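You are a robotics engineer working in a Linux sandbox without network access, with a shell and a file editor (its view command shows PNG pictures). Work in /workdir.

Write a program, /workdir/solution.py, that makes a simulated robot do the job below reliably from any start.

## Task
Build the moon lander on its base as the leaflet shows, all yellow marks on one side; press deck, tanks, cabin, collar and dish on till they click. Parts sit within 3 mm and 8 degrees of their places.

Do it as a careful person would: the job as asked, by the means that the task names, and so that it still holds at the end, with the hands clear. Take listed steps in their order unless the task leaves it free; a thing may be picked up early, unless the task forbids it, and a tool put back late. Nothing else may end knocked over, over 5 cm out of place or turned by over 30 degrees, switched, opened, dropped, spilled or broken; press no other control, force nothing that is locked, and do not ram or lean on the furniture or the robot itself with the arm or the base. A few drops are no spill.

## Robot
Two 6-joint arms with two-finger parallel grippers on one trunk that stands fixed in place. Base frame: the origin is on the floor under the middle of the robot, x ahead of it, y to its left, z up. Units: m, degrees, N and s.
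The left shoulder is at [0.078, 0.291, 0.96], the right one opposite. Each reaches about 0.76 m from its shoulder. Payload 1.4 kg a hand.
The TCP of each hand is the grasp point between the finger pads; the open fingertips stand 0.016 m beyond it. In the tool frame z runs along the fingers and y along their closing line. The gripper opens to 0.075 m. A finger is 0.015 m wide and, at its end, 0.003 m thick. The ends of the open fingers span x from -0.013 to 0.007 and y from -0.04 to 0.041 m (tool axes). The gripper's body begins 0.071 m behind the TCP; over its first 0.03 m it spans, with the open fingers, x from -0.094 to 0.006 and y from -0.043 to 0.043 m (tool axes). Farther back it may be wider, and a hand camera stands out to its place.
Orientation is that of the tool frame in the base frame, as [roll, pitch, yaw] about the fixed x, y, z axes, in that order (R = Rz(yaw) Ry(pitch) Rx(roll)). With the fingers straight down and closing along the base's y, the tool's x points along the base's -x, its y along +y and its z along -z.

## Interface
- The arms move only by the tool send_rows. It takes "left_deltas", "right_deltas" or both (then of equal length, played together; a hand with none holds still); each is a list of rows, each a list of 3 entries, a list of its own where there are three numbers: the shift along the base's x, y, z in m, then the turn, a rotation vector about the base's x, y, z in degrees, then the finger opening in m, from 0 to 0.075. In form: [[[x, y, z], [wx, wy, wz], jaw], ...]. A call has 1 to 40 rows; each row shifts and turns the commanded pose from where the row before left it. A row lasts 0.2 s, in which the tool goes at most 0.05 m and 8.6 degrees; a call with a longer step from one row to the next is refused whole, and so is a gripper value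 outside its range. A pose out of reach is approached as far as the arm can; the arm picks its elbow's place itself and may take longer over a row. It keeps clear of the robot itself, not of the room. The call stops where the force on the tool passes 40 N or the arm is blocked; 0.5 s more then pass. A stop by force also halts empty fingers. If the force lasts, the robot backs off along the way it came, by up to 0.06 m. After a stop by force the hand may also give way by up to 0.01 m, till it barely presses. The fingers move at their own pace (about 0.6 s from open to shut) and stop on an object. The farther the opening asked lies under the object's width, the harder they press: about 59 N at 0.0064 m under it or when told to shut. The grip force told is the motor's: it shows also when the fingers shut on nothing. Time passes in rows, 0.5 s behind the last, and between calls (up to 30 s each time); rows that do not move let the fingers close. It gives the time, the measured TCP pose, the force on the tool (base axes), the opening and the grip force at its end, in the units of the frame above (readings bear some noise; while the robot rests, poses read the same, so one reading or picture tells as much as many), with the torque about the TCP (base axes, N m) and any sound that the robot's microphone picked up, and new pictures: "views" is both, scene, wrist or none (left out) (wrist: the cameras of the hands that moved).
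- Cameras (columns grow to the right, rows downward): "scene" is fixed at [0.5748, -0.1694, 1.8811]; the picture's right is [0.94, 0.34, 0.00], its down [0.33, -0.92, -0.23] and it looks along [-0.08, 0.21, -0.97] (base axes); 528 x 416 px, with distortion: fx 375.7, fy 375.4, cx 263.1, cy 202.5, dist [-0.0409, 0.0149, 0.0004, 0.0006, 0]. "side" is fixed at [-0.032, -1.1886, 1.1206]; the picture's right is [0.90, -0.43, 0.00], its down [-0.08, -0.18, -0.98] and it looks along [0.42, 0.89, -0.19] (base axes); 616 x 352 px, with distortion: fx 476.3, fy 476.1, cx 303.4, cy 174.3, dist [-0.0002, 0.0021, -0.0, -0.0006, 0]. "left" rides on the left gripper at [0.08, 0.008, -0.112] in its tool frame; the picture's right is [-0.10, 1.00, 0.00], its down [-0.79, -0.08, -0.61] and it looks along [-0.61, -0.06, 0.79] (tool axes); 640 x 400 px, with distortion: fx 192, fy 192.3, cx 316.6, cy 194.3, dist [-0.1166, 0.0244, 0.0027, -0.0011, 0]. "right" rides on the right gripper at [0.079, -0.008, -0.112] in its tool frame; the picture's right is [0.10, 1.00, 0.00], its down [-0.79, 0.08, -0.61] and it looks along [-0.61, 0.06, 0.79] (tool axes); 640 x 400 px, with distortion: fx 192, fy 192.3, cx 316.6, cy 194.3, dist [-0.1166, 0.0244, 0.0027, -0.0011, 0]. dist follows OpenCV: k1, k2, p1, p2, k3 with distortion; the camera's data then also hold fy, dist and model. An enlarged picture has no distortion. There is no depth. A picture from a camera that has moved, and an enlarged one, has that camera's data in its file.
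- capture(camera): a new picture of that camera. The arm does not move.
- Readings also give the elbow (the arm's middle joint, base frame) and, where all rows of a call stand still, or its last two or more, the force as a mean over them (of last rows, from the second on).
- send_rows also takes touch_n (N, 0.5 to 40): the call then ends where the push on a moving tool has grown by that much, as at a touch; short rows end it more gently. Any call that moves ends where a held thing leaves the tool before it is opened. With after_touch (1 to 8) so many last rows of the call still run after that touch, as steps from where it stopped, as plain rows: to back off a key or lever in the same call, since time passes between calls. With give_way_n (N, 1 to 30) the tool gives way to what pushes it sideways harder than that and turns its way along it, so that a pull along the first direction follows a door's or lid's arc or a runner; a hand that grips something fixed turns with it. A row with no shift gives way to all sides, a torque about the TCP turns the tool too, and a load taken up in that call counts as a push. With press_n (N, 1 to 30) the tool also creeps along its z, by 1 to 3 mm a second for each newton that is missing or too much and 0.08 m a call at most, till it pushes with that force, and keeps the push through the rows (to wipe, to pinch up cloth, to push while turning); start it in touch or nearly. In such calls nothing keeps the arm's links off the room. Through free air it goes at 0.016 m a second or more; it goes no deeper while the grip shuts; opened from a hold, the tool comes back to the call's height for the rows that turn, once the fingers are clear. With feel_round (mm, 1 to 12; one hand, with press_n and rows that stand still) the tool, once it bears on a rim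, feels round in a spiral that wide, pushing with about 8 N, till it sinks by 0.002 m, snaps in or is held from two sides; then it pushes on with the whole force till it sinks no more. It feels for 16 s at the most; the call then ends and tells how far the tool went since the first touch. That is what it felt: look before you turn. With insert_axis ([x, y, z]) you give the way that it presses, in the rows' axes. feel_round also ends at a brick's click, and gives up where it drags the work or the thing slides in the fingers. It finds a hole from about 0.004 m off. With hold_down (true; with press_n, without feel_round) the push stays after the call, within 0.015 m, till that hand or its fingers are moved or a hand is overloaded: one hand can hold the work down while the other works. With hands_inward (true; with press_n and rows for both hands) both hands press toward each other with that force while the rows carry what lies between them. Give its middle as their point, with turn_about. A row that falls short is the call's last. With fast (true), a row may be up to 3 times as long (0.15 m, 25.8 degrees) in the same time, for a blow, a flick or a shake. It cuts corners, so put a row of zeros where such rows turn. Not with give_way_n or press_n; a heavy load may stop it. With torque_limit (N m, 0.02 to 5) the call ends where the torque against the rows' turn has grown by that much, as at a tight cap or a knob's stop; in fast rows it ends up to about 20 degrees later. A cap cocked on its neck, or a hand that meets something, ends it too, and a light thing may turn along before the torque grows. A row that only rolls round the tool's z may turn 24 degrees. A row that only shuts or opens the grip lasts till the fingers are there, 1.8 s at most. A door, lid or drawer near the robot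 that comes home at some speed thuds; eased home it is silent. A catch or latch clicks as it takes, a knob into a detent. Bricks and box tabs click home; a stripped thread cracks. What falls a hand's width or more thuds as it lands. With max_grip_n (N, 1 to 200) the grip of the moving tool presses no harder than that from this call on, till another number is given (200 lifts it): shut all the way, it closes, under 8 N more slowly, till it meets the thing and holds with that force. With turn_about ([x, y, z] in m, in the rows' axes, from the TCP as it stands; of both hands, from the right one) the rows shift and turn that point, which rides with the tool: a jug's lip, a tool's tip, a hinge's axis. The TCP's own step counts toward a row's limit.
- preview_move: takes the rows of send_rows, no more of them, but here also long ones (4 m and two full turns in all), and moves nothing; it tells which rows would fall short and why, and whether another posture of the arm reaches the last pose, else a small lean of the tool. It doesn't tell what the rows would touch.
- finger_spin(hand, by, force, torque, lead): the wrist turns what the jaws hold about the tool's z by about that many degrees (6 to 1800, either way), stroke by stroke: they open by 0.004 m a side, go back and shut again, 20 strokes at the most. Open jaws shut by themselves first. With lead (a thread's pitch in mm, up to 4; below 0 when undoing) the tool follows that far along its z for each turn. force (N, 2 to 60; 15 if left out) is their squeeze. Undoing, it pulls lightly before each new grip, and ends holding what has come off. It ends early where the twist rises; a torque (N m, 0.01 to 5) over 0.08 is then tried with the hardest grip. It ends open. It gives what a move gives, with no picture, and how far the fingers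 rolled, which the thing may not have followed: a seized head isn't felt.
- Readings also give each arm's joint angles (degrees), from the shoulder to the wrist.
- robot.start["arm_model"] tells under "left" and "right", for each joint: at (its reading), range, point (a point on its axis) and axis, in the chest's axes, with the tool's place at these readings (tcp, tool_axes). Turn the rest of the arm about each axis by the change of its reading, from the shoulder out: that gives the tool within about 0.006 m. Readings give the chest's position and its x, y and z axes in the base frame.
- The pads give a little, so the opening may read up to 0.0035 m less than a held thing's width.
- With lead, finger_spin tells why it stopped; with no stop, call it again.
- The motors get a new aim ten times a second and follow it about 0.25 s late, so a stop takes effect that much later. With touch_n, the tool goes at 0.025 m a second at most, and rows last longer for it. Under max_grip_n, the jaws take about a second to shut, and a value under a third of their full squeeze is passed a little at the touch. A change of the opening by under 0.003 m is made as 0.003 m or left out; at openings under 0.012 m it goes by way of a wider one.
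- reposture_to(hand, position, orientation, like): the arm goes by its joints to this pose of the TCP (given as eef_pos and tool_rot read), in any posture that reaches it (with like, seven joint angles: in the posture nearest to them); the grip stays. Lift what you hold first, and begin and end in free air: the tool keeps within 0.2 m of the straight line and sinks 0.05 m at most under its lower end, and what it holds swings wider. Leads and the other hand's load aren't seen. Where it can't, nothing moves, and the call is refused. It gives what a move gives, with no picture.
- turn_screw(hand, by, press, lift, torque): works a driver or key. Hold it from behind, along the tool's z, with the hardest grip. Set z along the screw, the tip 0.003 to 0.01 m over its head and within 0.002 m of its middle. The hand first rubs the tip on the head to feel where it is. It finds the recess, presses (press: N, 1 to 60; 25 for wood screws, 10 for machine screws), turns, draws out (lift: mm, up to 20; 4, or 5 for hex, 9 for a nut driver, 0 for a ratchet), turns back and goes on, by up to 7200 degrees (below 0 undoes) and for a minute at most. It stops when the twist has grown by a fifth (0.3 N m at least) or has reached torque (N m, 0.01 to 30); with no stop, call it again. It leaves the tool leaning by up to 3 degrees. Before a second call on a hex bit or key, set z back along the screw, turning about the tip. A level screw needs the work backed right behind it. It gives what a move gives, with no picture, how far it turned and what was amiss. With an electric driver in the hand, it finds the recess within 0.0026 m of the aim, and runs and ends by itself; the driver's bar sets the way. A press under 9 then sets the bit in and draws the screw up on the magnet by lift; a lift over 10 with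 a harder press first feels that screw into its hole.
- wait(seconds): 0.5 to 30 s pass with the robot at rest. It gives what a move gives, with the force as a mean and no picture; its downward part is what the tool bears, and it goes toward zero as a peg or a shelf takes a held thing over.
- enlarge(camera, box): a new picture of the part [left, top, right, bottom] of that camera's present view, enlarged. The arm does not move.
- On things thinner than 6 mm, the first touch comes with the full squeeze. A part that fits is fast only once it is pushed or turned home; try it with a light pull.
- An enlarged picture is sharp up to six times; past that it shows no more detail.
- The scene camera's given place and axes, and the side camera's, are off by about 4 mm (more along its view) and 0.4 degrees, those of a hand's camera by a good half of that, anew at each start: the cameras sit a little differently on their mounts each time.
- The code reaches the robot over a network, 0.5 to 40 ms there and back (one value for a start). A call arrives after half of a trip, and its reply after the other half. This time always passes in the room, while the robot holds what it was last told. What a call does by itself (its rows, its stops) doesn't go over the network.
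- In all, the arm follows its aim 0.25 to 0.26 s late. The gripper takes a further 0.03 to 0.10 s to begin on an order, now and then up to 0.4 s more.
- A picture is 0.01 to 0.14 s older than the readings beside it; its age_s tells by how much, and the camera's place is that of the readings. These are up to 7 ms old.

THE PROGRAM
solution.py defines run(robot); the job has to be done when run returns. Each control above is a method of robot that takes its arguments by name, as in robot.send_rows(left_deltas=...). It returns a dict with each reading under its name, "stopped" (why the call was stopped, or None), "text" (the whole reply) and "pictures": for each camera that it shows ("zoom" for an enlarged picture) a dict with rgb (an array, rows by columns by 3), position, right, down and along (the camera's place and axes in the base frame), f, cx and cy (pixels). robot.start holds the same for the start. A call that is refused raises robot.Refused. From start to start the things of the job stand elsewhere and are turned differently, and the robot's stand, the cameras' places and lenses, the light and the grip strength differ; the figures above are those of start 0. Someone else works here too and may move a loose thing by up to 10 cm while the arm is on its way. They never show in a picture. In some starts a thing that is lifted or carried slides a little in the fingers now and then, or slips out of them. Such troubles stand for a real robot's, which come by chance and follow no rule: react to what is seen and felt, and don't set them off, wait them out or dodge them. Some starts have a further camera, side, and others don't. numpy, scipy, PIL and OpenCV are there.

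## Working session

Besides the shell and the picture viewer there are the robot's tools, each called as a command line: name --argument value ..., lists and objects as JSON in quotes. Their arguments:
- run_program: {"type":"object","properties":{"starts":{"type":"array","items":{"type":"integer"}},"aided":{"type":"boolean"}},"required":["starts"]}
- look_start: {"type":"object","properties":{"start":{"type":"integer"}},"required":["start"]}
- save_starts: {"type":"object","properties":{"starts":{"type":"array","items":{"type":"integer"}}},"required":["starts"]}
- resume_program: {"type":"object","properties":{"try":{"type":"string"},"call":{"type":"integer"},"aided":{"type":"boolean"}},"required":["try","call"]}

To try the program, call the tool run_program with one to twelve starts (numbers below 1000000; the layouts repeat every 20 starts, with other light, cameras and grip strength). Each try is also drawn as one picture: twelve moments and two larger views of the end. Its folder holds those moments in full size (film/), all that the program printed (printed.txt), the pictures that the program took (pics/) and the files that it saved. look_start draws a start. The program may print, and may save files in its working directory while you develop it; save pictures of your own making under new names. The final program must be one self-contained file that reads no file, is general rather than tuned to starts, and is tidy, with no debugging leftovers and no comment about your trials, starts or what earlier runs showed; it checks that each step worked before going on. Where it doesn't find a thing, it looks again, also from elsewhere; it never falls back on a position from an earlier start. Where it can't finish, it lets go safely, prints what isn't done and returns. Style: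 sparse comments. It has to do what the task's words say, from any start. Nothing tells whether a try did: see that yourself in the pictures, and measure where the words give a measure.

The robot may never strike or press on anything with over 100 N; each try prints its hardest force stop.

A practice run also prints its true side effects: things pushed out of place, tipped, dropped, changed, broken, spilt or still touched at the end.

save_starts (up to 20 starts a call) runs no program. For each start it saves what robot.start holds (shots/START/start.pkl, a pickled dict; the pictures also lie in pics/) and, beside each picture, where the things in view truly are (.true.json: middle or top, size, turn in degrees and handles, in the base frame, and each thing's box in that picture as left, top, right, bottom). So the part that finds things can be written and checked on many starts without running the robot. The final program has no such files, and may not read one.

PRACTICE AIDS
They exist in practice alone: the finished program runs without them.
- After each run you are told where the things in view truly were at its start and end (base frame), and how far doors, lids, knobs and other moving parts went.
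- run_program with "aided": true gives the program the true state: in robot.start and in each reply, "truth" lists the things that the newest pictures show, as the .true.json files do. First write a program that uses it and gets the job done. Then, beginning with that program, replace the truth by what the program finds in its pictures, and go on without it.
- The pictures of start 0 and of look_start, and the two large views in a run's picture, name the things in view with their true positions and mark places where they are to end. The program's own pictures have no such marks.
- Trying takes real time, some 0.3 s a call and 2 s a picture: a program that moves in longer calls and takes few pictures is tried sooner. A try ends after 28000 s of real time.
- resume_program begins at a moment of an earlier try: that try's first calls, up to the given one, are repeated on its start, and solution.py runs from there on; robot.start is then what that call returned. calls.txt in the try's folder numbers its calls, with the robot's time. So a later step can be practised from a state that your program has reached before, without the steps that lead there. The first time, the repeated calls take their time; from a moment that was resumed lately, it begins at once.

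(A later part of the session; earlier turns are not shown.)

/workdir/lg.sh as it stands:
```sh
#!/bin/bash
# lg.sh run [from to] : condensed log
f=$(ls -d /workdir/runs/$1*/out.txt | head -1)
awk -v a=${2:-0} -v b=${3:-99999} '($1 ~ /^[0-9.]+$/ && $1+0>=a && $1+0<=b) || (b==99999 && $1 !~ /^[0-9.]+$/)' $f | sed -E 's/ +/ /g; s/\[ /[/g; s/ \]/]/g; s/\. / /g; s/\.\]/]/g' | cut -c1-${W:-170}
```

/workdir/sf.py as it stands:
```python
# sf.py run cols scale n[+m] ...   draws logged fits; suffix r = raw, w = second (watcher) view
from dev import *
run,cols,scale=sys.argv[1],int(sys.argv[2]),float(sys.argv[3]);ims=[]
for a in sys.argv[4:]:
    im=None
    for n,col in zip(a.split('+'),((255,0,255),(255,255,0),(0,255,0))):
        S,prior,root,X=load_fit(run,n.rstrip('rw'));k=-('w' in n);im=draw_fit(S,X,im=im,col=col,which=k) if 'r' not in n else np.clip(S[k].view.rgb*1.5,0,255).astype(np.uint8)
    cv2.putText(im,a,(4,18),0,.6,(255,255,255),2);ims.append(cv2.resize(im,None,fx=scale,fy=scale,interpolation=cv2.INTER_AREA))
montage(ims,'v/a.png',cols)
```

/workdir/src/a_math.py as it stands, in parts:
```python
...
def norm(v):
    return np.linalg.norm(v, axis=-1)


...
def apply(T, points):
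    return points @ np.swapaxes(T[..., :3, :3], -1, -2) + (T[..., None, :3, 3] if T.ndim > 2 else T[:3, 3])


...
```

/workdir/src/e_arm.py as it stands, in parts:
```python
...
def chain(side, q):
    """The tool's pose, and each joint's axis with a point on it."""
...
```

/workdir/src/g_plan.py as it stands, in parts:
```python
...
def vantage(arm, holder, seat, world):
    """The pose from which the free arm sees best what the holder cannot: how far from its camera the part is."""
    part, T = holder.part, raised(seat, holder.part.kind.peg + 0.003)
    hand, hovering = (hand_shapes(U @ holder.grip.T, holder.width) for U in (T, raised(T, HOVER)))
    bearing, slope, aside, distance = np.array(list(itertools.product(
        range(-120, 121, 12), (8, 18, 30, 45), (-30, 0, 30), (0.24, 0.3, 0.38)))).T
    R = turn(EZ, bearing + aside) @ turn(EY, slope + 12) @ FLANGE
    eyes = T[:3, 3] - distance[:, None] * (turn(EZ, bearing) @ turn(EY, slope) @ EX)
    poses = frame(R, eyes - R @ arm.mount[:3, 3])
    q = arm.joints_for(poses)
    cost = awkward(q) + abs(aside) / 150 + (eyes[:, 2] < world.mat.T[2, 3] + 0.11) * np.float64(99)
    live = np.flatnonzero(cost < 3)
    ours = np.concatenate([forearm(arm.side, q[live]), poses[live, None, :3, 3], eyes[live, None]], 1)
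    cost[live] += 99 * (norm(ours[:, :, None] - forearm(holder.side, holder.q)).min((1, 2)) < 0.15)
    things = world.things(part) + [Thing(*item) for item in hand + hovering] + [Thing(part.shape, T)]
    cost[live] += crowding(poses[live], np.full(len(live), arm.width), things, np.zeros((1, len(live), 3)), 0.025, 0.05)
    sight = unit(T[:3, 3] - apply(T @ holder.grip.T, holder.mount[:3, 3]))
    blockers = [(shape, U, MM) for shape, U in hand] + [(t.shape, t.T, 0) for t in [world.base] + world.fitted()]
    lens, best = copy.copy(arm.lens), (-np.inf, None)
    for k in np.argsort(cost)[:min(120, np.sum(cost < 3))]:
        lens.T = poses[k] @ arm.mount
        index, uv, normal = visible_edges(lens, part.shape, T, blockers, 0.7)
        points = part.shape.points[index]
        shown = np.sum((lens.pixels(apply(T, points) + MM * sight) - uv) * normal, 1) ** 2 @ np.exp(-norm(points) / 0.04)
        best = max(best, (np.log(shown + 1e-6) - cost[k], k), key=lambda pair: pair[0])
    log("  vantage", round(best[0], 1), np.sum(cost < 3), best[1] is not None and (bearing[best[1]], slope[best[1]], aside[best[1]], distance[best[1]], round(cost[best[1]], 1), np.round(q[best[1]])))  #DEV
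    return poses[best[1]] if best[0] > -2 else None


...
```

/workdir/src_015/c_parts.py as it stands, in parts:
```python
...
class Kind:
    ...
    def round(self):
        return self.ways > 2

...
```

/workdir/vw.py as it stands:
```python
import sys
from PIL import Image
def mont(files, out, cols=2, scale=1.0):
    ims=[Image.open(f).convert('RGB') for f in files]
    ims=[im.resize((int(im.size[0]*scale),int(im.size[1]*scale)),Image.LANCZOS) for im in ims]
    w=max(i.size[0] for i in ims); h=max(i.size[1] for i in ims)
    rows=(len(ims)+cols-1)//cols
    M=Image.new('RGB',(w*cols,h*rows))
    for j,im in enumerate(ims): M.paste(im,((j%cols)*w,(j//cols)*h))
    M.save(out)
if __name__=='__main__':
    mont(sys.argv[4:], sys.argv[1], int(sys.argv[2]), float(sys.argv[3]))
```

```bash
cd /workdir; python al.py 016_start21; python al.py 016_start22; python al.py 016_start39
```

```text
## 016_start21
7 NOTE survey 16 loose []
48 bell pick R 0.0 |64 fit R 0.0 z[0.3 -0 -1] c40 a6 s(-2.9,0.2,-5.6) p4 =0.06,-0.13,0.16 C,0.45,1156,[0.2,-0.1,-0.2],[-0,0,2]
107 rover pick R 0.2 |123 fit R 0.2 z[0 0.4 -0.9] c108 a5 s(-0.3,-0.1,-2.4) p4 =0.18,-0.27,0.83 C,0.69,670,[-0.3,-0.4,-0.4],[-0,-1,-1]
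160 deck pick L 0.2 |179 fit L 0.1 z[0.6 0 -0.8] c166 a6 s(-0.2,-0.4,-6.3) SNAP p13 =-0.08,-0.03,0.04 C,0.6,2428,[0.4,0.1,-0.3],[0,-1,0]
217 leg pick R 8.4 |241 SD R 8.1
253 leg pick R 3.9 |269 fit R 0.0 z[-0 -0.8 -0.6] c248 a6 s(-0.0,0.1,-3.4) p4 =0.07,-0.03,-0.07 C,0.63,609,[0.2,-0.1,-0.6],[-0,-0,1]
310 leg pick R 13.2 |329 SD R 9.6
344 leg pick L 5.1 |366 fit L 0.0 z[0 -0.8 -0.6] c313 a4 s(-0.3,-0.0,-4.0) p4 =-0.01,0.32,-0.08 C,0.66,417,[-0.3,0.2,-0.3],[-0,1,1]
400 leg pick R 7.5 |431 HO L 7.4 |464 fit L 0.2 z[-0.4 0.4 -0.8] c373 a3 s(-0.3,0.1,-6.0) p4 =0.16,-0.09,-0.11 C,0.62,594,[-0,0.1,-0.1],[0,0,-1]
497 leg pick R 10.8 |521 SD R 10.0
537 leg pick L 6.0 |563 HO R 5.6 |598 fit R 0.5 z[0.4 -0 -0.9] c450 a5 s(-0.6,-0.0,-8.2) p4 =-0.47,-0.22,1.35 p8 =-0.39,-0.19,1.28 C,0.57,375,[-0.4,0.5,0.2],[1,0,-1]
640 orange tank pick R 0.5 |658 fit R 0.7 z[0.5 0 -0.9] c496 a9 s(-0.5,0.2,-6.0) p13 SNAP p19 =-0.54,0.01,0.38 C,0.81,342,[-0,-0.1,0.1],[0,0,-0]
707 white tank pick L 0.5 |729 fit L 0.0 z[0.5 0 -0.9] c551 a1 <left hand out of reach, approached as far as the arm can: row 1 (row >
   740 HITCH send < follow < align < engage < drive_home < fit the left arm was stopped |746 fit L 1.2 z[0.5 0 -0.9] c563 a2 s(-0.5,0.0,-5.9) p13 SNAP p19 =-0.14,-0.11,-0.08 C,0.77,321,[-0.2,-0,-0],[-0,0,0]
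775 white tank pick R 3.1 |801 fit R 2.2 z[0.8 0 -0.6] c599 a14 s(-5.0,4.4,-0.6) a7 s(-2.3,1.5,0.7) s(-2.2,1.2,-0.3) s(-2.2,1.2,-0.3) s(-1.5,4.4,7.9) a6 s(0.0,-0.2,-6.3) p13 SNAP p19 =0.25,-0.14,0.41 C,0.46,221,[0.1,-0.1,-0.6],[-1,-0,-0]
903 orange tank pick L 0.6 |926 fit L 0.2 z[0.6 -0 -0.8] c724 a5 s(-1.0,-0.0,-6.1) p13 SNAP p19 =-0.81,0.03,0.21 C,0.72,355,[-0.1,0.6,0.2],[1,0,1]
967 cabin pick L 0.3 |981 fit L 0.1 z[0.5 -0.3 -0.8] c767 a7 s(0.2,-0.8,-1.3) p6 s(0.4,-0.0,-7.0) SNAP p13 =0.38,-0.12,0.64 C,0.74,1191,[0.3,0.1,0.1],[-0,-0,0]
1023 wing pick R 0.4 |1046 fit R 0.1 z[-0.4 -0 -0.9] c821 a6 s(-0.4,-0.2,-5.8) p4 =0.09,-0.37,0.68 C,0.78,1157,[-0.2,0.4,1.5],[4,-1,0]
1086 wing pick R 5.6 |1101 SD R 5.3
1117 wing pick L 0.7 |1138 fit L 0.1 z[-0.6 -0 -0.8] c884 a3 s(-1.5,0.1,0.1) p6 s(0.1,0.2,-10.8) p4 =-0.47,-0.23,0.4 C,0.72,1124,[0.1,-0.4,1.4],[-4,0,-0]
1177 collar pick R 0.7 |1201 fit R 0.4 z[0.5 0 -0.9] c925 a8 s(-0.7,0.3,-1.0) p6 s(-0.3,0.1,-5.7) SNAP p13 =-0.13,-0.01,0.04 C,0.72,566,[-0.1,0,0.1],[0,0,1]
1247 dish pick R 0.0 |1259 fit R 0.0 z[0.4 0 -0.9] c979 a5 s(-0.3,0.4,-1.1) p6 s(0.1,0.1,-5.9) SNAP p13 =0.04,-0.01,1.07 C,0.61,669,[0,0.1,1.1],[0,-0,1]
   1304 cpu 127 real 1780 MB 472
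## 016_start22
7 NOTE survey 16 loose []
51 bell pick L 0.2 |72 fit L 0.0 z[0.6 -0 -0.8] c37 a6 s(-2.8,-0.3,-8.8) p4 =-0.91,0.32,-0.1 C,0.46,1101,[-0.5,0.5,-0.3],[0,-0,0]
115 rover pick R 0.3 |135 fit R 0.1 z[0 0.5 -0.9] c104 a4 s(-0.1,-0.4,-0.0) p6 s(0.2,-0.2,-4.6) p4 =-0.42,0.25,0.99 C,0.7,668,[-0.1,0.7,-0.3],[0,-1,-0]
175 deck pick L 0.3 |199 fit L 0.0 z[0.6 -0 -0.8] c164 a11 s(-0.5,0.5,-2.0) SNAP p13 =-0.41,0.1,0.13 C,0.69,2386,[-0.2,0,-0.1],[0,-0,0]
251 leg pick R 1.1 |273 fit R 1.4 z[-0.7 0 -0.7] c252 a4 s(-0.3,0.2,-4.0) p4 =0.27,0.25,-0.71 C,0.72,588,[0.4,0.1,-0.5],[0,-0,-0]
303 leg pick R 8.2 |320 SD R 8.0
331 leg pick R 3.9 |342 fit R 0.0 z[0 -0.8 -0.6] c309 a6 s(-0.6,1.0,0.5) p6 s(-0.4,0.2,-9.8) p4 =-0.15,0.37,-0.15 C,0.7,605,[0.2,-0.4,-0.3],[-0,-0,1]
385 leg pick R 10.5 |398 SD R 9.4
415 leg pick L 4.0 |443 fit L 0.0 z[0 -0.8 -0.6] c378 a9 s(-0.3,-0.3,-4.8) p4 =0.11,0.26,0 C,0.69,405,[-0.1,-0.1,-0.1],[-0,1,1]
492 leg pick R 13.7 |522 HO L 11.4 |574 HO R 16.5 |612 HO L 10.9 |646 fit L 5.5 z[0.7 -0 -0.7] c501 a5 s(-1.8,-0.1,1.3) p6 s(0.5,-0.3,-10.3) p4 =0.39,0.39,-0.69 C,0.77,359,[0.4,0.1,-0.2],[0,1,-2]
684 orange tank pick L 0.8 |700 fit L 0.4 z[0.6 0 -0.8] c548 a9 s(-0.5,0.2,-5.4) p13 SNAP p19 =-0.34,0.35,0 C,0.75,347,[-0.5,-0.1,0.1],[-0,1,1]
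747 white tank pick L 0.5 |764 fit L 0.1 z[0.5 -0 -0.9] c604 a7 s(-1.9,-0.3,-0.0) SNAP p6 s(0.0,0.1,-8.1) C,0.77,348,[-0,-0,-0],[-0,0,1]
804 white tank pick L 6.5 |822 fit L 5.3 z[0.7 -0 -0.7] c655 a4 s(-0.1,-0.2,-1.7) p13 SNAP p19 =0.4,-0.84,-0.34 C,0.52,199,[0.2,-0.4,-0.1],[-1,-0,-1]
861 orange tank pick L 2.1 |877 fit L 1.4 z[0.8 -0 -0.6] c695 a5 s(-2.3,-0.2,-0.2) s(-0.5,-0.2,-4.0) p13 SNAP p19 =-0.17,0.21,0 C,0.8,309,[-0.2,0.1,0.1],[-0,1,-1]
919 cabin pick L 1.8 |936 fit L 0.7 z[0.7 0.4 -0.6] c742 a3 s(-0.2,0.4,-1.6) p13 SNAP p19 =0.16,-0.1,0.43 C,0.72,999,[0.1,-0.1,0.5],[0,-0,0]
974 wing pick L 8.4 |990 HO R 7.9 |1020 fit R 0.9 z[-0.1 -1 -0] c795 a3 s(-0.6,-0.3,-4.6) p4
   1044 HITCH locate < watch < study < drive_home < fit the right camera does not show what it should |1052 fit R 2.5 z[-0.1 -1 -0] c817
   1061 HITCH locate < watch < study < align < engage < drive_home < fit the right camera does not show what it should |1070 fit R 4.1 z[-0.1 -1 -0] c826
   1078 HITCH locate < watch < study < align < engage < drive_home < fit the right camera does not show what it should |1087 fit R 5.6 z[-0.1 -1 -0] c835 a5 s(-0.3,0.4,-0.1) p6 s(1.8,-0.1,-0.2) a3 s(-1.5,-0.7,-1.0) p6 s(-0.8,-0.1,-1.4) s(-1.1,-0.0,-4.6) p4
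   1128 HITCH locate < watch < study < drive_home < fit the right camera does not show what it should
   1128 NOTE aborted
   1128 cpu 112 real 1669 MB 473
## 016_start39
8 NOTE survey 16 loose []
53 bell pick R 0.0 |67 fit R 0.0 z[0.3 0 -1] c48 a6 s(-2.1,1.6,-9.0) p4 =-0.24,-0.55,-0.16 C,0.46,1172,[-0.1,-0.5,-0.3],[-0,0,-1]
115 rover pick R 0.2 |125 fit R 0.0 z[-0 0.4 -0.9] c113 a3 s(-0.4,-0.1,-4.4) p4 =-0.08,-0.44,0.2 C,0.7,669,[-0.1,0.1,-0.4],[-0,-1,-0]
156 deck pick R 0.4 |172 fit R 0.0 z[0.7 0 -0.7] c161 a3 s(-0.5,0.3,-8.3) p13 SNAP p19 =-0.22,-0.08,0.1 C,0.69,2380,[-0.1,0.1,-0.3],[0,-0,-0]
208 leg pick R 0.8 |221 fit R 1.1 z[-0.4 0 -0.9] c210 <left hand out of reach, approached as far as the arm can: row 22 (row> a10 s(-1.3,0.3,-8.0) p4 =1.11,0.56,1.49 p8 =0.72,0.58,1.15 <right hand out of reach, approached as far as the arm can: row 3 (row>
   262 HITCH send < follow < lift < fit the right arm was stopped
   279 NOTE survey 12 loose []
279 leg pick R 0.8 |309 fit R 0.4 z[-0.4 -0 -0.9] c288 a2 s(-0.1,0.1,-7.4) p4 =0.07,0,-0.5 C,0.67,557,[0.4,0.4,-0.6],[1,1,0]
338 leg pick R 2.3 |350 fit R 0.2 z[-0.3 0.3 -0.9] c320 <left hand out of reach, approached as far as the arm can: row 27 (row> a2 s(-0.4,-0.4,-8.4) p4 =-0.36,-0.19,0.89 C,0.63,290,[-0.1,0.1,0.1],[1,-1,-1]
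383 leg pick R 10.5 |399 SD R 9.2
415 leg pick L 3.9 |436 fit L 0.0 z[0 -0.8 -0.6] c366 a6 s(-1.0,0.8,0.5) p6 s(0.1,0.3,-9.7) p4 =-0.32,-0.14,-0.16 C,0.68,409,[-0.1,-0.4,-0.2],[-0,1,1]
478 white tank pick R 0.5 |503 fit R 0.1 z[0.4 0 -0.9] c417 a5 s(-0.4,-0.0,-4.9) p13 SNAP p19 =0.08,0.05,0.05 C,0.77,336,[0,0.1,0.1],[0,-0,-0]
540 white tank pick R 3.5
   544 HITCH locate < orient < pick the right camera does not show what it should
   556 NOTE survey 8 loose []
556 white tank pick R 3.7 |587 fit R 3.0 z[0.7 0 -0.7] c495 a3 s(-0.7,-0.2,-3.7) p13 SNAP p19 =-0.68,0.21,-0.45 C,0.56,256,[-0.2,-0.2,0],[0,0,0]
623 orange tank pick L 0.7 |646 fit L 0.1 z[0.6 -0 -0.8] c532 a8 s(-0.4,0.0,-6.8) p13 SNAP p19 =-0.13,-0.09,0.03 C,0.74,327,[-0.2,0.1,0],[-0,1,2]
688 orange tank pick L 8.2 |707 HO R 6.2 |738 fit R 0.0 z[0 -0.4 -0.9] c602 a9 s(-0.1,0.4,-2.1) p13 SNAP p19 =-0.11,0.43,0.21 C,0.76,361,[-0.1,-0.5,0.3],[-0,0,2]
790 cabin pick L 0.6 |809 fit L 0.0 z[0.6 -0.3 -0.8] c656 a6 s(-0.2,-0.2,-6.0) SNAP p13 =0.22,-0.1,0.35 C,0.75,1088,[0.2,0,0.4],[-0,-0,0]
846 wing pick R 0.4 |867 fit R 0.0 z[-0.4 0 -0.9] c700 a9 s(-0.1,-0.3,-4.9) p4 =0.16,-0.3,0.65 C,0.81,1128,[-0.4,0.3,1.4],[4,0,-0] <left hand out of reach, approached as far as the arm can: row 5 (row >
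   909 HITCH send < follow < park < fit the left arm was stopped <the right forearm leant on something, up to 7 N']> <left hand out of reach, approached as far as the arm can: row 1 (row >
   927 NOTE survey 3 loose []
927 wing pick R 6.9 |945 SD R 5.1
961 wing pick L 1.0 |982 fit L 0.4 z[-0.7 -0 -0.7] c805 a5 s(-0.4,0.2,-1.1) p6 s(-0.1,0.2,-10.6) p4 =-0.17,0.15,0.6 C,0.74,1166,[-0.1,-0.4,1.5],[-4,1,-0]
1027 collar pick R 1.2 |1048 fit R 0.5 z[0.3 0 -1] c851 a2 s(-0.3,0.0,-4.8) p13 SNAP p19 =-0.03,0.11,-0.02 C,0.66,559,[-0.1,0,0],[0,0,0]
1080 dish pick R 0.0 |1094 fit R 0.0 z[0.4 -0 -0.9] c884 <heard: thud', 'stopped in row 11 (right hand): the held thing left th>
   1098 HITCH send < follow < travel < fit the right arm was stopped
   1098 NOTE aborted
   1098 cpu 133 real 1485 MB 473
```

```bash
cd /workdir; python al.py 016_start25; python al.py 016_start27; python al.py 016_start29 | sed -E 's/ C,[^ ]*//'; python al.py 016_start32 | sed -E 's/ C,[^ ]*//'; grep -h "REPLY" runs/016*/out.txt | grep -v "heard: snap" | cut -c1-420
```

```text
## 016_start25
7 NOTE survey 16 loose []
53 bell pick R 0.3 <stopped in row 6 (right hand): the held thing left the tool; the comm>
   69 HITCH send < follow < lift < pick the right arm was stopped
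   80 NOTE survey 16 loose []
80 bell pick R 0.4 |115 fit R 0.0 z[0.6 -0 -0.8] c73 a7 s(-2.6,-0.2,-7.2) p4 =-0.41,-0.22,-0.28 C,0.42,1102,[-0.5,-0.3,-0.4],[-0,0,1]
164 rover pick R 0.2 |176 fit R 0.1 z[-0 0.4 -0.9] c144 a5 s(-0.5,0.3,-2.1) p4 =0.31,-0.4,-0.06 C,0.68,672,[-0.2,-0.3,-0.4],[-0,-1,0]
214 deck pick L 0.6 |240 fit L 0.0 z[0.8 0 -0.6] c204 a14 s(0.5,0.2,0.9) SNAP p6 s(-0.4,-0.1,-15.5) C,0.65,2359,[-0.4,0,0],[0,-0,-0]
300 leg pick R 11.3 |324 SD R 9.9
338 leg pick R 4.5 |352 fit R 0.0 z[0 -0.8 -0.6] c330 a4 s(-0.3,0.5,0.0) p6 s(-0.4,0.2,-9.7) p4 =-0.14,0.36,-0.15 C,0.65,586,[0.1,-0.3,-0.3],[-0,-0,1]
393 leg pick R 12.7 |406 HO L 8.4 |448 fit L 0.0 z[-0 0.7 -0.7] c393 a9 s(0.2,0.3,-1.6) p4 =0.28,0.17,-0.29 C,0.68,625,[0.7,-0.2,-0.5],[0,-0,0]
491 leg pick R 12.7 |514 SD R 11.5
529 leg pick L 5.2 |556 fit L 0.0 z[0 -0.8 -0.6] c467 a4 s(-0.5,0.1,-5.6) p4 =-0.07,0.35,0.01 C,0.65,419,[-0.3,-0.1,-0.1],[1,1,1]
   594 HITCH next_move no leg can be got at
   606 NOTE survey 10 loose []
   606 HITCH next_move no leg can be got at
   620 NOTE survey 10 loose []
   620 HITCH next_move no leg can be got at
   620 NOTE aborted
   620 cpu 120 real 867 MB 472
## 016_start27
7 NOTE survey 16 loose [('white tank', 0.69), ('leg', 0.8)]
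54 bell pick L 0.4 |76 fit L 0.1 z[0.6 0 -0.8] c43 a3 s(-1.3,-0.1,-4.2) p4 =-0.26,0.18,-0.62 C,0.43,1135,[-0.3,0.2,-0.5],[0,-0,-2]
112 rover pick R 0.3 |135 fit R 0.0 z[0 0.5 -0.9] c96 a7 s(-0.3,0.2,-4.5) p4 =0.2,-0.09,0.91 C,0.65,686,[0.1,-0.1,-0.6],[0,-1,0]
175 deck pick L 2.4 |199 fit L 0.0 z[0.5 -0.5 -0.7] c164 a6 s(-0.2,0.1,-4.0) p13 SNAP p19 =0.07,-0.17,-0.79 C,0.59,2297,[0,-0.2,-0.8],[-0,-0,-0]
240 leg pick L 0.7
   245 HITCH inspect < pick the leg is not where it was
   253 NOTE survey 13 loose []
253 leg pick R 1.0 |282 fit R 0.1 z[-0.6 -0 -0.8] c253 a5 s(-0.5,-0.1,-7.2) p4 =0.32,-0.47,-0.49 C,0.63,567,[0.3,0.1,-0.3],[-0,-1,-1]
314 leg pick R 8.9 |325 SD R 8.4
335 leg pick R 4.2 |358 fit R 0.0 z[0 -0.8 -0.7] c315 a6 s(-0.6,0.4,1.0) p6 s(0.2,0.2,-9.7) p4 =-0.21,-0.33,-0.08 C,0.65,589,[0.5,0.1,-0.2],[0,-1,1]
401 leg pick R 11.0 |423 HO L 8.7
   436 HITCH locate < hand_over the left camera does not show what it should |441 HO L 8.6
   453 HITCH locate < hand_over the left camera does not show what it should |458 HO L 8.7
   471 HITCH locate < hand_over the left camera does not show what it should
   471 NOTE aborted
   471 cpu 82 real 657 MB 472
## 016_start29
6 NOTE survey 16 loose []
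49 bell pick R 0.1 |62 fit R 0.0 z[0.5 -0 -0.9] c38 a5 s(-2.0,0.7,-9.3) p4 =-0.38,-0.23,-0.27
104 rover pick R 0.2 |117 fit R 0.1 z[0 0.4 -0.9] c100 a3 s(-0.4,0.3,-4.3) p4 =0.35,-0.28,0.06
151 deck pick L 0.4 |176 fit L 0.0 z[0.7 0 -0.7] c151 a8 s(-0.6,-0.4,-5.7) p13 SNAP p19 =-0.13,0.3,-0.13
222 leg pick R 0.9 |244 fit R 1.2 z[-0.6 -0 -0.8] c224 a5 s(-0.3,-0.0,-7.1) p4 =0.08,-0.11,-0.51
278 leg pick R 12.4 |290 SD R 9.7
304 leg pick R 4.3
   317 HITCH close < pick the fingers missed the leg
   329 NOTE survey 12 loose []
329 leg pick L 10.0 |361 SD L 8.9
374 leg pick L 4.0 |384 fit L 0.0 z[0 -0.8 -0.6] c331 a4 s(-0.5,0.2,-2.1) p4 =-0.12,-0.1,0.07
420 leg pick R 10.7 |443 HO L 13.1 |497 HO R 7.5 |534 fit R 0.5 z[-0.3 -0.3 -0.9] c415 a5 s(-0.1,0.2,-4.9) p4 =-0.2,0.1,0.08
570 leg pick R 12.9 |589 SD R 12.8
608 leg pick L 8.1 |629 HO R 8.0 |684 fit R 0.0 z[0 0.6 -0.8] c504 a3 s(-0.4,0.2,-3.9) p4 =0.07,-0.12,0.09
718 white tank pick L 0.5 |739 fit L 0.0 z[0.6 -0 -0.8] c539 a6 s(-0.5,-0.0,-6.2) p13 SNAP p19 =-0.07,0.1,0.14
778 orange tank pick R 0.7 |803 fit R 0.1 z[0.6 0 -0.8] c586 a5 s(-0.9,-0.0,-5.9) p13 SNAP p19 =-0.34,0.02,0.08
843 white tank pick L 6.9 |867 fit L 5.4 z[0.8 0 -0.6] c632 a7 s(-0.5,0.5,-1.1) p6 s(0.4,0.4,-7.0) p13 SNAP p19 =0.32,-0.25,-0.25
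915 orange tank pick L 0.8 |928 fit L 0.1 z[0.7 0 -0.8] c684 a3 s(-0.3,-0.2,-4.9) p13 SNAP p19 =-0.27,0.05,-0.02
962 cabin pick L 4.4 |980 SD L 4.2
993 cabin pick R 0.2 |1016 fit R 0.0 z[0.3 0.5 -0.8] c742 a4 s(-0.2,-0.3,-7.1) SNAP p13 =0.12,0.18,0.54
1051 wing pick R 1.1 |1068 fit R 0.2 z[-0.7 -0 -0.7] c781 a6 s(-0.2,1.6,0.1) p6 s(1.2,2.5,0.0) a4 s(-0.0,-0.2,-10.5) p4 =0.09,-0.1,0.71
1126 wing pick R 6.0 |1146 SD R 5.6
1163 wing pick L 1.2 |1185 fit L 0.2 z[-0.8 -0 -0.6] c866 a3 s(-0.5,0.0,-1.0) p6 s(-0.3,0.0,-10.8) p4 =0.15,0.07,0.43
1222 collar pick R 1.2 |1242 fit R 0.4 z[0.6 -0 -0.8] c905 a2 s(-0.1,0.3,-2.7) SNAP p13 =0.05,-0.02,0.04
1272 dish pick R 0.2 |1289 fit R 0.0 z[0.6 -0 -0.8] c939 a2 s(-0.4,-0.2,-2.9) p13 SNAP p19 =-0,0.04,1.05
   1328 cpu 129 real 1737 MB 472
## 016_start32
6 NOTE survey 16 loose []
49 bell pick R 0.0 |62 fit R 0.0 z[0.3 -0 -1] c35 a7 s(-2.2,0.5,-9.1) p4 =-0.34,-0.34,0.19
108 rover pick R 0.2 |121 fit R 0.3 z[0 0.4 -0.9] c107 a4 s(-0.5,0.2,-4.0) p4 =0.35,-0.35,0.01
155 deck pick R 0.4 |173 fit R 0.0 z[0.6 -0 -0.8] c162 a4 s(-0.6,-0.2,-5.6) p13 p19 p25 SNAP p31 =-0.17,0.12,0.08
214 leg pick R 0.8 |227 fit R 0.2 z[-0.4 -0 -0.9] c218 <left hand out of reach, approached as far as the arm can: row 23 (row> a6 s(1.7,-1.1,2.1) s(1.8,-1.2,2.2) s(2.1,-1.6,2.2) a4 s(-1.1,-0.2,-8.4) p4 =0.89,0.31,1.06 <right hand out of reach, approached as far as the arm can: row 1 (row>
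   274 HITCH send < follow < lift < fit the right arm was stopped <right hand out of reach, approached as far as the arm can: row 4 (row>
   291 NOTE survey 12 loose []
291 leg pick R 0.8 |319 fit R 0.2 z[-0.4 -0 -0.9] c286 a6 s(-0.4,-0.3,-8.7) p4 =0.13,-0.54,-0.45
354 leg pick R 11.2 |369 SD R 9.2
388 leg pick L 3.9 |415 fit L 0.0 z[0.1 -0.8 -0.7] c353 a3 s(-0.4,-0.4,-6.0) p4 =0.38,0.46,0.02
449 leg pick R 10.0 |477 SD R 10.0
492 leg pick L 5.7 |512 HO R 5.5 |548 fit R 0.3 z[0.3 -0 -1] c427 a2 s(1.4,-0.6,1.4) p6 s(1.4,-0.6,1.5) s(1.6,-0.6,1.3) p6 s(1.7,-0.6,1.3) a9 s(-0.5,0.1,-8.4) p4 =-0.26,0.14,0.56
610 orange tank pick R 0.4 |624 fit R 0.0 z[0.3 -0 -1] c500 a4 s(-0.5,-0.2,-1.0) p6 s(-0.1,0.3,-6.6) p13 SNAP p19 =-0.53,-0.02,0.18
668 white tank pick R 0.5 |681 fit R 0.1 z[0.3 -0 -1] c542 a3 s(-0.1,-0.4,-6.1) p13 SNAP p19 =0.14,0.63,-0.19
715 orange tank pick L 0.7 |736 fit L 0.1 z[0.6 0 -0.8] c578 a7 s(-0.4,-0.0,-2.6) p13 SNAP p19 =-0.57,-0.05,0.19
776 white tank pick L 0.6 |792 fit L 0.2 z[0.6 -0 -0.8] c626 a8 s(-1.8,-0.5,0.1) SNAP p6 s(-0.1,-0.0,-7.9)
831 cabin pick L 4.0 |850 SD L 4.0
862 cabin pick R 0.0 |887 fit R 0.0 z[0 0.3 -1] c701 a4 s(-0.5,0.2,-6.8) p13 SNAP p19 =0.26,-0.29,0.41
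927 wing pick R 0.8 |941 fit R 0.1 z[0 0 -1] c740 a5 s(-0.5,-0.0,-8.1) p4 =0.39,-0.19,0.38
978 wing pick R 6.1 |997 SD R 5.5 <heard: thud', 'stopped in row 13 (right hand): the held thing left th>
   1002 HITCH send < follow < travel < set_down the right arm was stopped
   1010 NOTE survey 3 loose []
1010 wing pick R 5.0 |1028 fit R 2.8 z[0.1 -0 -1] c811 a5 s(-1.4,0.8,0.2) p6 s(-1.4,0.8,0.2) s(-1.3,0.8,0.2) p6 s(-1.3,0.8,0.2) a2 s(-1.7,1.5,0.3) s(-1.8,1.5,0.3) a4 s(-0.2,0.6,-10.5) p4 =-0.5,0.34,0.63
1102 collar pick R 1.1 |1116 fit R 0.7 z[0.3 -0 -1] c891 a5 s(-1.6,-0.3,-0.3) p6 s(-1.7,-0.3,-0.2) s(-1.7,-0.3,-0.2) p6 s(-1.6,-0.3,-0.2) a1 s(-2.2,-0.3,-0.1) s(-2.3,-0.3,-0.1) s(-2.2,-0.3,-0.1) s(-2.2,-0.3,-0.1) a4 s(-0.1,-0.1,-5.8) SNAP p13 =0.03,0.01,-0.2
1180 dish pick R 0.0 |1193 fit R 0.0 z[0.3 0 -1] c952 a3 s(-0.9,-0.0,-5.2) SNAP p13 =-0.58,-0.02,1.61
   1228 cpu 138 real 1776 MB 472
 739.1   REPLY send_rows None ['left hand out of reach, approached as far as the arm can: row 1 (row 1: the arm would meet the other arm; short by 0.011 m and 1.0 degrees)']
  68.2   REPLY send_rows stopped in row 6 (right hand): the held thing left the tool; the commanded pose is now the measured one ['stopped in row 6 (right hand): the held thing left the tool; the commanded pose is now the measured one']
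 240.6   REPLY send_rows None ['left hand out of reach, approached as far as the arm can: row 23 (row 23: the arm would meet the other arm; short by 0.009 m and 1.0 degrees)']
 273.5   REPLY send_rows None ['right hand out of reach, approached as far as the arm can: row 1 (row 1: the arm would meet the other arm; short by 0.006 m and 0.0 degrees)']
 279.4   REPLY send_rows None ['right hand out of reach, approached as far as the arm can: row 4 (row 4: the arm would meet the other arm; short by 0.003 m and 0.0 degrees)']
1000.8   REPLY send_rows stopped in row 13 (right hand): the held thing left the tool; the commanded pose is now the measured one ['heard: thud', 'stopped in row 13 (right hand): the held thing left the tool; the commanded pose is now the measured one']
 233.2   REPLY send_rows None ['left hand out of reach, approached as far as the arm can: row 22 (row 22: the arm would meet the other arm; short by 0.011 m and 1.0 degrees)']
 261.4   REPLY send_rows None ['right hand out of reach, approached as far as the arm can: row 3 (row 3: the arm would meet the other arm; short by 0.009 m and 0.0 degrees)']
 364.3   REPLY send_rows None ['left hand out of reach, approached as far as the arm can: row 27 (row 27: the arm would meet the other arm; short by 0.021 m and 2.0 degrees)']
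 908.6   REPLY send_rows None ['left hand out of reach, approached as far as the arm can: row 5 (row 5: the arm would meet the other arm; short by 0.01 m and 1.0 degrees)']
 910.5   REPLY send_rows None ['the right forearm leant on something, up to 7 N']
 911.2   REPLY send_rows None ['left hand out of reach, approached as far as the arm can: row 1 (row 1: the arm would meet the other arm; short by 0.006 m and 0.0 degrees)']
1097.0   REPLY send_rows stopped in row 11 (right hand): the held thing left the tool; the commanded pose is now the measured one ['heard: thud', 'stopped in row 11 (right hand): the held thing left the tool; the commanded pose is now the measured one']
```

```bash
cd /workdir; cat > mm.py <<'E'
from dev import *
np.set_printoptions(legacy='1.25',precision=3)
def links(side,q):
    T,_,p=chain(side,q);return T,{'elbow':p[2],'mid':(p[2]+p[3])/2,'J4':p[3],'J5':p[4],'J6':apply(T,np.array([-.044,0,-.11])),'palm':apply(T,np.array([-.044,0,-.07])),'cam':apply(T,np.array([.089,0,-.124])),'tcp':T[:3,3]}
for run,t in(('21',739.1),('32',240.6),('32',273.5),('32',279.4),('39',233.2),('39',261.4),('39',364.3),('39',908.6),('39',911.2)):
    M=np.loadtxt(f'runs/016_start{run}/moves.txt');Q={}
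    for side in(-1,1):
        m=M[(M[:,1]==side)&(M[:,0]>t)][0];Q[side]=m[4:10]
    A,B=links(-1,Q[-1])[1],links(1,Q[1])[1]
    d=sorted((round(norm(a-b),3),i,j) for i,a in A.items() for j,b in B.items())[:4]
    print(run,t,Q[-1].round(),Q[1].round(),d)
E
python mm.py; grep -h vantage runs/016_start{39,32}/out.txt | sed -E 's/np.float64//g; s/array//; s/ +/ /g' | head -8; grep -h "vantage" runs/016*/out.txt | awk '{print $3}' | sort -n | head -12 | xargs
```

```text
21 739.1 [ 45.  52.  56.  54. 111.  40.] [  7.  17. 117.  -5.  50. -33.] [(0.124, 'palm', 'tcp'), (0.139, 'tcp', 'tcp'), (0.142, 'J6', 'tcp'), (0.144, 'J6', 'palm')]
32 240.6 [ 45.  -2. 105.  -0. 127.  19.] [ 35.  42.  71.  61. 110.  78.] [(0.088, 'tcp', 'J4'), (0.121, 'tcp', 'J5'), (0.122, 'cam', 'cam'), (0.127, 'palm', 'J4')]
32 273.5 [ 45.  -2. 105.  -0. 127.  19.] [ 34.  46.  61.  68. 110.  78.] [(0.077, 'tcp', 'J4'), (0.108, 'tcp', 'J5'), (0.118, 'cam', 'cam'), (0.121, 'palm', 'J4')]
32 279.4 [ 45.  -1.  97.   7. 127.  19.] [ 34.  46.  61.  68. 110.  78.] [(0.086, 'tcp', 'J4'), (0.135, 'tcp', 'J5'), (0.14, 'palm', 'J4'), (0.147, 'cam', 'cam')]
39 233.2 [ 43.  -0. 102.   3. 126.  17.] [ 35.  44.  68.  63. 114.  78.] [(0.089, 'tcp', 'J4'), (0.124, 'palm', 'J4'), (0.124, 'tcp', 'J5'), (0.134, 'cam', 'cam')]
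39 261.4 [ 43.  -0. 102.   3. 126.  17.] [ 35.  47.  66.  64. 114.  78.] [(0.089, 'tcp', 'J4'), (0.135, 'palm', 'J4'), (0.135, 'tcp', 'J5'), (0.144, 'cam', 'J4')]
39 364.3 [ 46.  18.  87.  -3. 115.  11.] [ 17.  54.  50.  70.  70. -75.] [(0.096, 'tcp', 'J4'), (0.118, 'tcp', 'J5'), (0.144, 'tcp', 'J6'), (0.15, 'palm', 'J4')]
39 908.6 [56. 18. 94.  3. 91.  0.] [ 18.  43.  61.  68.  70. -72.] [(0.1, 'palm', 'mid'), (0.126, 'tcp', 'mid'), (0.127, 'J6', 'mid'), (0.128, 'tcp', 'J6')]
39 911.2 [56. 18. 94.  3. 91.  0.] [ 18.  43.  61.  68.  70. -72.] [(0.1, 'palm', 'mid'), (0.126, 'tcp', 'mid'), (0.127, 'J6', 'mid'), (0.128, 'tcp', 'J6')]
 75.5 vantage 4.7 125 ((-84.0), (8.0), (30.0), (0.24), (0.2), ([ 21., 36., 104., -23., 59., -13.]))
 128.8 vantage 3.4 61 ((-96.0), (18.0), (30.0), (0.3), (0.2), ([ 18., 32., 105., -4., 50., -29.]))
 177.5 vantage 4.8 94 ((-72.0), (8.0), (30.0), (0.24), (0.2), ([ 25., 30., 115., -33., 74., -7.]))
 227.6 vantage 4.1 80 ((12.0), (8.0), (-30.0), (0.24), (0.4), ([ 67., 37., 99., -15., 135., 21.]))
 312.9 vantage 4.3 137 ((-48.0), (8.0), (-30.0), (0.24), (0.2), ([ 46., 20., 129., -33., 59., -13.]))
 357.9 vantage 3.8 112 ((0.0), (8.0), (-30.0), (0.24), (0.2), ([ 61., 47., 84., -15., 118., 11.]))
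 443.9 vantage 3.6 174 ((72.0), (18.0), (-30.0), (0.24), (0.2), ([ 6., 24., 108., -7., 61., -21.]))
 507.6 vantage 3.3 119 ((-84.0), (8.0), (30.0), (0.24), (0.2), ([ 23., 30., 114., -28., 61., -12.]))
2.8 2.8 3.0 3.0 3.1 3.1 3.1 3.1 3.1 3.2 3.3 3.3
```

```bash
cd /workdir; ls runs/016_start39/film | head -20; ./lg.sh 016_start39 895 913 | tail -20; python vw.py v/a.png 2 1 runs/016_start39/film/*08* runs/016_start39/film/*09* 2>&1 | tail -1
```

```text
00_0s.png
01_64s.png
02_107s.png
03_137s.png
04_198s.png
05_279s.png
06_397s.png
07_548s.png
08_738s.png
09_864s.png
10_977s.png
11_1098s.png
 899.5 fit#1062 cabin cam score 0.56 n 64 strain 0.1 [-0.1 -0.1 0.2] [0 0 0]
 899.5 fit#1063 cabin cam score 0.76 n 382 strain 0.1 [0.2 0 0] [0 0 -0.1]
 899.5 fit#1064 wing+wing obj score 0.76 n 980 strain 0.1 [-0 0.4 -0.3] [0.2 -0.1 -0]
 899.5 STUDY [-0.15 -0.3 6.32] [-1.5 -0.2 -0.7] F [3.7 0.3 0.7] grip [4.3 0 20.1]
 899.5 NOTE sunk 0 along -0.1 across -0.3 above -4.9 slide 0.09
 901.7 pushed 4 F [-2.2 -0.9 4.7]
 902.5 fit#1065 cabin cam score 0.63 n 42 strain 0.5 [0.2 -0 0.8] [0.1 -0 -0]
 902.5 fit#1066 cabin cam score 0.77 n 341 strain 0.1 [-0.1 0.2 0] [-0 -0 -0]
 902.5 fit#1067 wing+wing obj score 0.81 n 982 strain 0.0 [-0 -0.2 0.1] [-0.1 0 0]
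 902.5 STUDY [0.16 -0.3 0.65] [-2.1 -0.4 -0.8] F [-2.4 -0.4 3.2] grip [4.2 0 20]
 906.6 follow right step [0 -0.69 -6.79 7.48 0 0] miss [0.01 0.26 0.58 -0.44 -0.02 -0.04]
 906.6 fit#1068 cabin cam score 0.70 n 111 strain 0.5 [-0.1 -0 -0.9] [-0 0.1 -0.1]
 906.6 fit#1069 cabin cam score 0.76 n 348 strain 0.1 [0.3 -0 -0.1] [-0 0 -0]
 906.6 fit#1070 wing+wing obj score 0.81 n 1128 strain 2.4 [-0.4 0.3 1.4] [4.1 0.3 -0]
 906.6 CHECK 0.81 1128 [-0.4 0.3 1.4] [4 0 -0]
 906.6 route left spare 2.0 rows 31 [0 -14] [0 0]
 908.6 REPLY send_rows None ['left hand out of reach, approached as far as the arm can: row 5 (row 5: the arm would meet the other arm; short by 0.01 m and 1.0 degrees)']
 909.3 HITCH send < follow < park < fit < advance < build the left arm was stopped
 910.5 REPLY send_rows None ['the right forearm leant on something, up to 7 N']
 911.2 REPLY send_rows None ['left hand out of reach, approached as far as the arm can: row 1 (row 1: the arm would meet the other arm; short by 0.006 m and 0.0 degrees)'
```

```bash
cd /workdir; ./lg.sh 016_start22 1030 1062 | grep -v follow | head -40
```

```text
1033.4 fit#706 mat+base+rack+deck cam score 0.64 n 373 strain 3.6 [-1 -2 3.6] [-0.1 -0.1 -0.2]
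1033.4 fit#707 cabin cam score 0.76 n 206 strain 2.2 [0.9 1.4 -0.5] [-0.3 0.2 -0.3]
1033.4 fit#708 cabin cam score 0.83 n 138 strain 1.3 [0.5 -0.5 -0.4] [0.2 -0.2 -0.3]
1033.4 fit#709 wing+wing obj score 0.85 n 666 strain 2.1 [1.9 -1.3 -0.2] [0.2 -0.3 0.4]
1033.4 STUDY [-1.38 -5.21 39.39] [-1 -0.1 0.2] F [0.2 -0.4 0.3] grip [39.8 24.8 1.2]
1033.4 miss [3.31 -3.4] height 28.2 turned 1.0
1036.0 fit#710 cabin cam score 0.80 n 125 strain 2.0 [0.6 -0.8 0.4] [0.4 -0.1 -0]
1036.0 fit#711 cabin cam score 0.87 n 223 strain 0.4 [-0.1 -0.8 -0.2] [0 0 0.1]
1036.0 fit#712 wing+wing obj score 0.85 n 749 strain 0.0 [0.2 0.1 0.2] [-0.2 0.2 0.1]
1036.0 STUDY [-0.35 -2.37 24.87] [-0.3 -0.2 -0.2] F [-0.7 -1.4 1] grip [39.8 24.9 1.1]
1036.0 miss [1.22 -1.51] height 13.7 turned 0.4
1037.8 fit#713 cabin cam score 0.81 n 98 strain 0.3 [0.2 -0.2 0.4] [0.1 0.1 -0.1]
1037.8 fit#714 cabin cam score 0.88 n 251 strain 0.1 [-0 -0.4 -0.2] [0 -0 0]
1037.8 fit#715 wing+wing obj score 0.85 n 728 strain 0.4 [-0.7 0.5 0] [-0.1 -0 0.1]
1037.8 STUDY [0.87 -0.65 20.38] [0 0 -0.1] F [0.5 -1 0.5] grip [39.3 24.1 1.2]
1037.8 miss [-0.19 0.09] height 9.2 turned 0.1
1040.7 fit#716 cabin cam score 0.43 n 13 strain 0.1 [0.2 0.2 0.1] [-0 -0 0]
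1040.7 fit#717 cabin cam score 0.83 n 292 strain 0.1 [0 0.3 0.2] [0 -0 -0]
1040.7 fit#718 wing+wing obj score 0.88 n 695 strain 0.0 [-0.1 0 0] [-0.1 0.1 -0.1]
1040.7 STUDY [-0.55 0.36 6.57] [0.9 1 -0.2] F [-0.2 -1.3 1.4] grip [39.2 24.1 1.2]
1040.7 NOTE sunk 0 along -0.6 across -0.3 above -4.6 slide 0.09
1042.9 pushed 4 F [-1.9 -2.2 6.3]
1043.6 fit#719 cabin cam score 0.00 n 0 strain 0.0 [0 0 0] [0 0 0]
1043.6 fit#720 cabin cam score 0.00 n 0 strain 0.0 [0 0 0] [0 0 0]
1043.6 HITCH locate < watch < study < drive_home < fit < advance < build the right camera does not show what it should
1043.6 route left spare 2.0 rows 25 [0 0] [0 0]
1052.3 fit#721 wing obj score 0.79 n 105 strain 0.2 [0.1 0.5 -0.2] [0.5 -0.3 0]
1052.3 == wing fit right 2.5 q [50 72 77 -62 146 90] grip [39 25 1] [-0.1 -1 -0] [0 -0 1] call 817
1052.3 route right spare 0.9 rows 1 [0 0] [0 0]
1053.9 fit#722 mat+base+rack+deck cam score 0.55 n 1193 strain 5.3 [0.6 -1.6 -3.1] [-0.3 0 0.3]
1053.9 vantage 4.5 109 (np.float64(-72.0), np.float64(30.0), np.float64(30.0), np.float64(0.24), np.float64(0.2), array([7., 43., 56., 37., 68., -27]))
1053.9 route left spare 2.0 rows 25 [0 0] [0 0]
1060.9 fit#723 mat+base+rack+deck cam score 0.46 n 457 strain 0.4 [-0 0.4 0.4] [-0 0.1 0.1]
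1060.9 fit#724 cabin cam score 0.00 n 0 strain 0.0 [0 0 0] [0 0 0]
1060.9 fit#725 cabin cam score 0.00 n 0 strain 0.0 [0 0 0] [0 0 0]
1060.9 HITCH locate < watch < study < align < engage < drive_home < fit < advance < build the right camera does not show what it should
1060.9 route left spare 2.0 rows 25 [0 0] [0 0]
```

```bash
cd /workdir; python sf.py 016_start22 3 0.7 713+715 715w 716+718 718w 719r 724r
```

```text
(no output)
```

View /workdir/v/a.png

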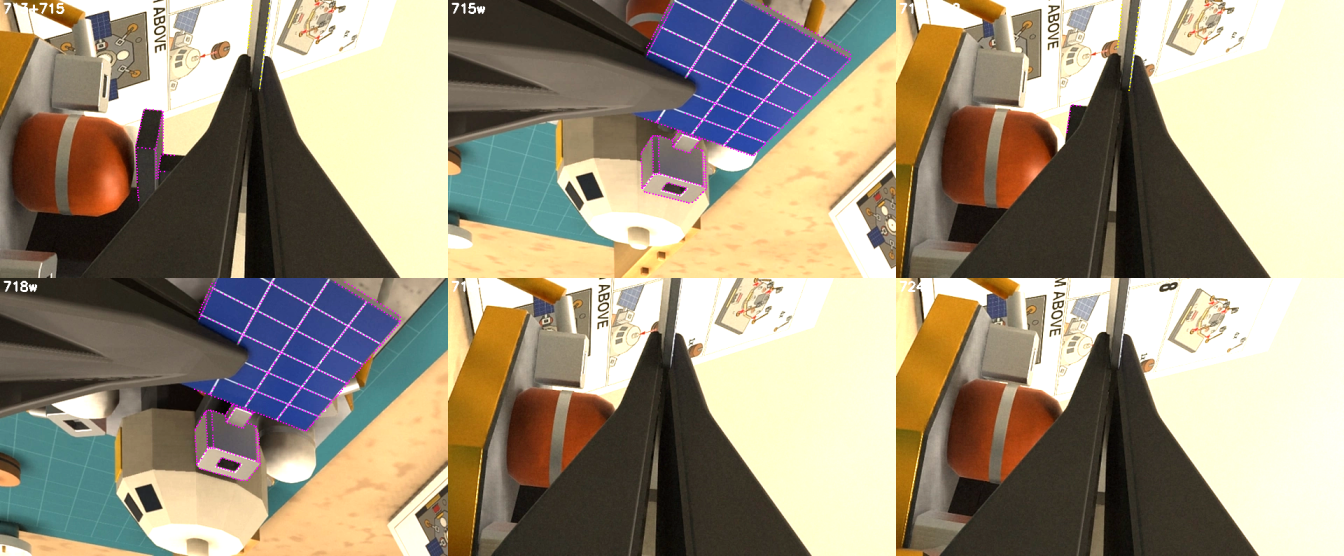

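```bash
cd /workdir; ./lg.sh 016_start27 400 455 | grep -v "follow\|route" | cut -c1-150| head -24; ./lg.sh 016_start22 492 646 | grep "==\|closed\|leg obj\|leg cam" | cut -c1-150
```

```text
 401.0 == leg pick right 11.0 q [-6 70 46 46 93 94] grip [29 11 -36] [0.3 -0.9 0.2] [0.9 0.3 0.3] call 354
 416.7 fit#647 mat+base+rack+deck cam score 0.50 n 1175 strain 2.8 [0.7 -2 1.2] [0.3 -0.1 -0.6]
 416.7 fit#648 leg obj score 0.72 n 185 strain 0.1 [0.3 -0.1 0.5] [-0.2 0.5 -0.3]
 420.3 fit#649 leg obj score 0.60 n 243 strain 1.1 [-0.2 0.1 2] [-0.5 1.3 -0.1]
 420.3 settle [0.1 1.3 0] [-0.6 1.2 0.1]
 421.5 closed on 2.7 of 4.1
 423.2 fit#650 leg obj score 0.65 n 129 strain 0.7 [0.3 -1.1 -1] [1.2 -0 0.1]
 423.2 == leg hand over left 8.7 q [33 -7 129 -10 92 74] grip [0 11 23] [-0 -0.7 -0.7] [1 -0 0] call 363
 430.8 fit#651 leg obj score 0.65 n 130 strain 0.5 [1 1 -0.1] [-0.3 0.6 -0.3]
 436.2 fit#652 leg cam score 0.00 n 0 strain 0.0 [0 0 0] [0 0 0]
 436.2 fit#653 leg cam score 0.00 n 0 strain 0.0 [0 0 0] [0 0 0]
 436.2 HITCH locate < hand_over < advance < build the left camera does not show what it should
 440.9 fit#654 leg obj score 0.65 n 131 strain 0.4 [0.8 0.8 -0.2] [-0.2 0.4 -0.1]
 440.9 == leg hand over left 8.6 q [27 0 112 16 77 78] grip [0 11 23] [-0 -0.7 -0.7] [1 -0 0] call 371
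 447.9 fit#655 leg obj score 0.65 n 130 strain 1.0 [-1.7 0.1 0.8] [1.4 -1.1 2.1]
 453.2 fit#656 leg cam score 0.00 n 0 strain 0.0 [0 0 0] [0 0 0]
 453.2 fit#657 leg cam score 0.00 n 0 strain 0.0 [0 0 0] [0 0 0]
 453.2 HITCH locate < hand_over < advance < build the left camera does not show what it should
 513.9 fit#484 leg obj score 0.66 n 298 strain 0.0 [-0.1 0 0.1] [-0.1 0.1 -0.1]
 516.5 fit#485 leg obj score 0.66 n 325 strain 0.6 [-0.9 0.8 -0.1] [-0.2 0.3 -0]
 520.8 closed on 2.9 of 4.1
 522.5 fit#486 leg obj score 0.64 n 138 strain 2.3 [1.1 -0.7 -4.3] [-5.3 -1.8 -1.3]
 522.5 == leg hand over left 11.4 q [41 -10 150 -27 66 -106] grip [-8 0 19] [0.7 0 -0.7] [0 1 0] call 432
 528.2 fit#487 leg obj score 0.61 n 136 strain 0.5 [-1.1 -0.3 1] [1.3 0.9 1.7]
 538.5 fit#488 leg cam score 0.34 n 257 strain 16.3 [-9.9 9.9 -40.5] [-9.4 5.7 3.9]
 547.1 fit#489 leg cam score 0.67 n 267 strain 5.4 [0.2 2.8 -0.2] [-0.4 1.4 0.2]
 555.3 fit#490 leg cam score 0.67 n 275 strain 0.5 [-1 -0.5 0.6] [0.1 -0.2 0.1]
 562.6 closed on 15.5 of 15.7
 574.5 fit#491 leg obj score 0.66 n 299 strain 0.3 [0.1 0.5 0.3] [-0.9 -0.4 0.4]
 574.5 == leg hand over right 16.5 q [30 -8 140 -38 59 -39] grip [36 0 -10] [-1 -0 -0.2] [0 -1 0] call 459
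 578.8 fit#492 leg obj score 0.67 n 296 strain 0.3 [0 0.4 0.5] [-0 0.2 -0.2]
 584.2 fit#493 leg cam score 0.70 n 231 strain 0.7 [4.1 0 2.4] [0.1 -0.6 0.4]
 592.5 fit#494 leg cam score 0.71 n 299 strain 0.1 [0.3 0.1 0.5] [-0.1 0 0.1]
 597.7 fit#495 leg cam score 0.72 n 339 strain 0.6 [0.4 0.5 -0] [0 0 0.3]
 598.9 closed on 5.1 of 5.9
 611.8 fit#496 leg obj score 0.72 n 204 strain 0.2 [0.1 0.6 -0.1] [-0.2 0.3 0.3]
 611.8 == leg hand over left 10.9 q [33 8 91 41 59 -82] grip [-8 0 19] [0.7 0 -0.7] [0 1 0] call 480
 613.4 fit#497 leg obj score 0.71 n 204 strain 0.4 [-0.2 0.5 -0.6] [-0.3 0.1 0.4]
 623.0 fit#498 leg cam score 0.73 n 260 strain 1.1 [-2 -0.7 -6.3] [-0.8 0.6 -0]
 626.5 fit#499 leg cam score 0.71 n 296 strain 0.1 [-0.3 0.4 -0.1] [0 0.1 0.2]
 634.6 fit#500 leg cam score 0.65 n 300 strain 1.5 [0.2 1 -0.1] [0 0.1 0.2]
 637.4 closed on 15.1 of 15.7
```

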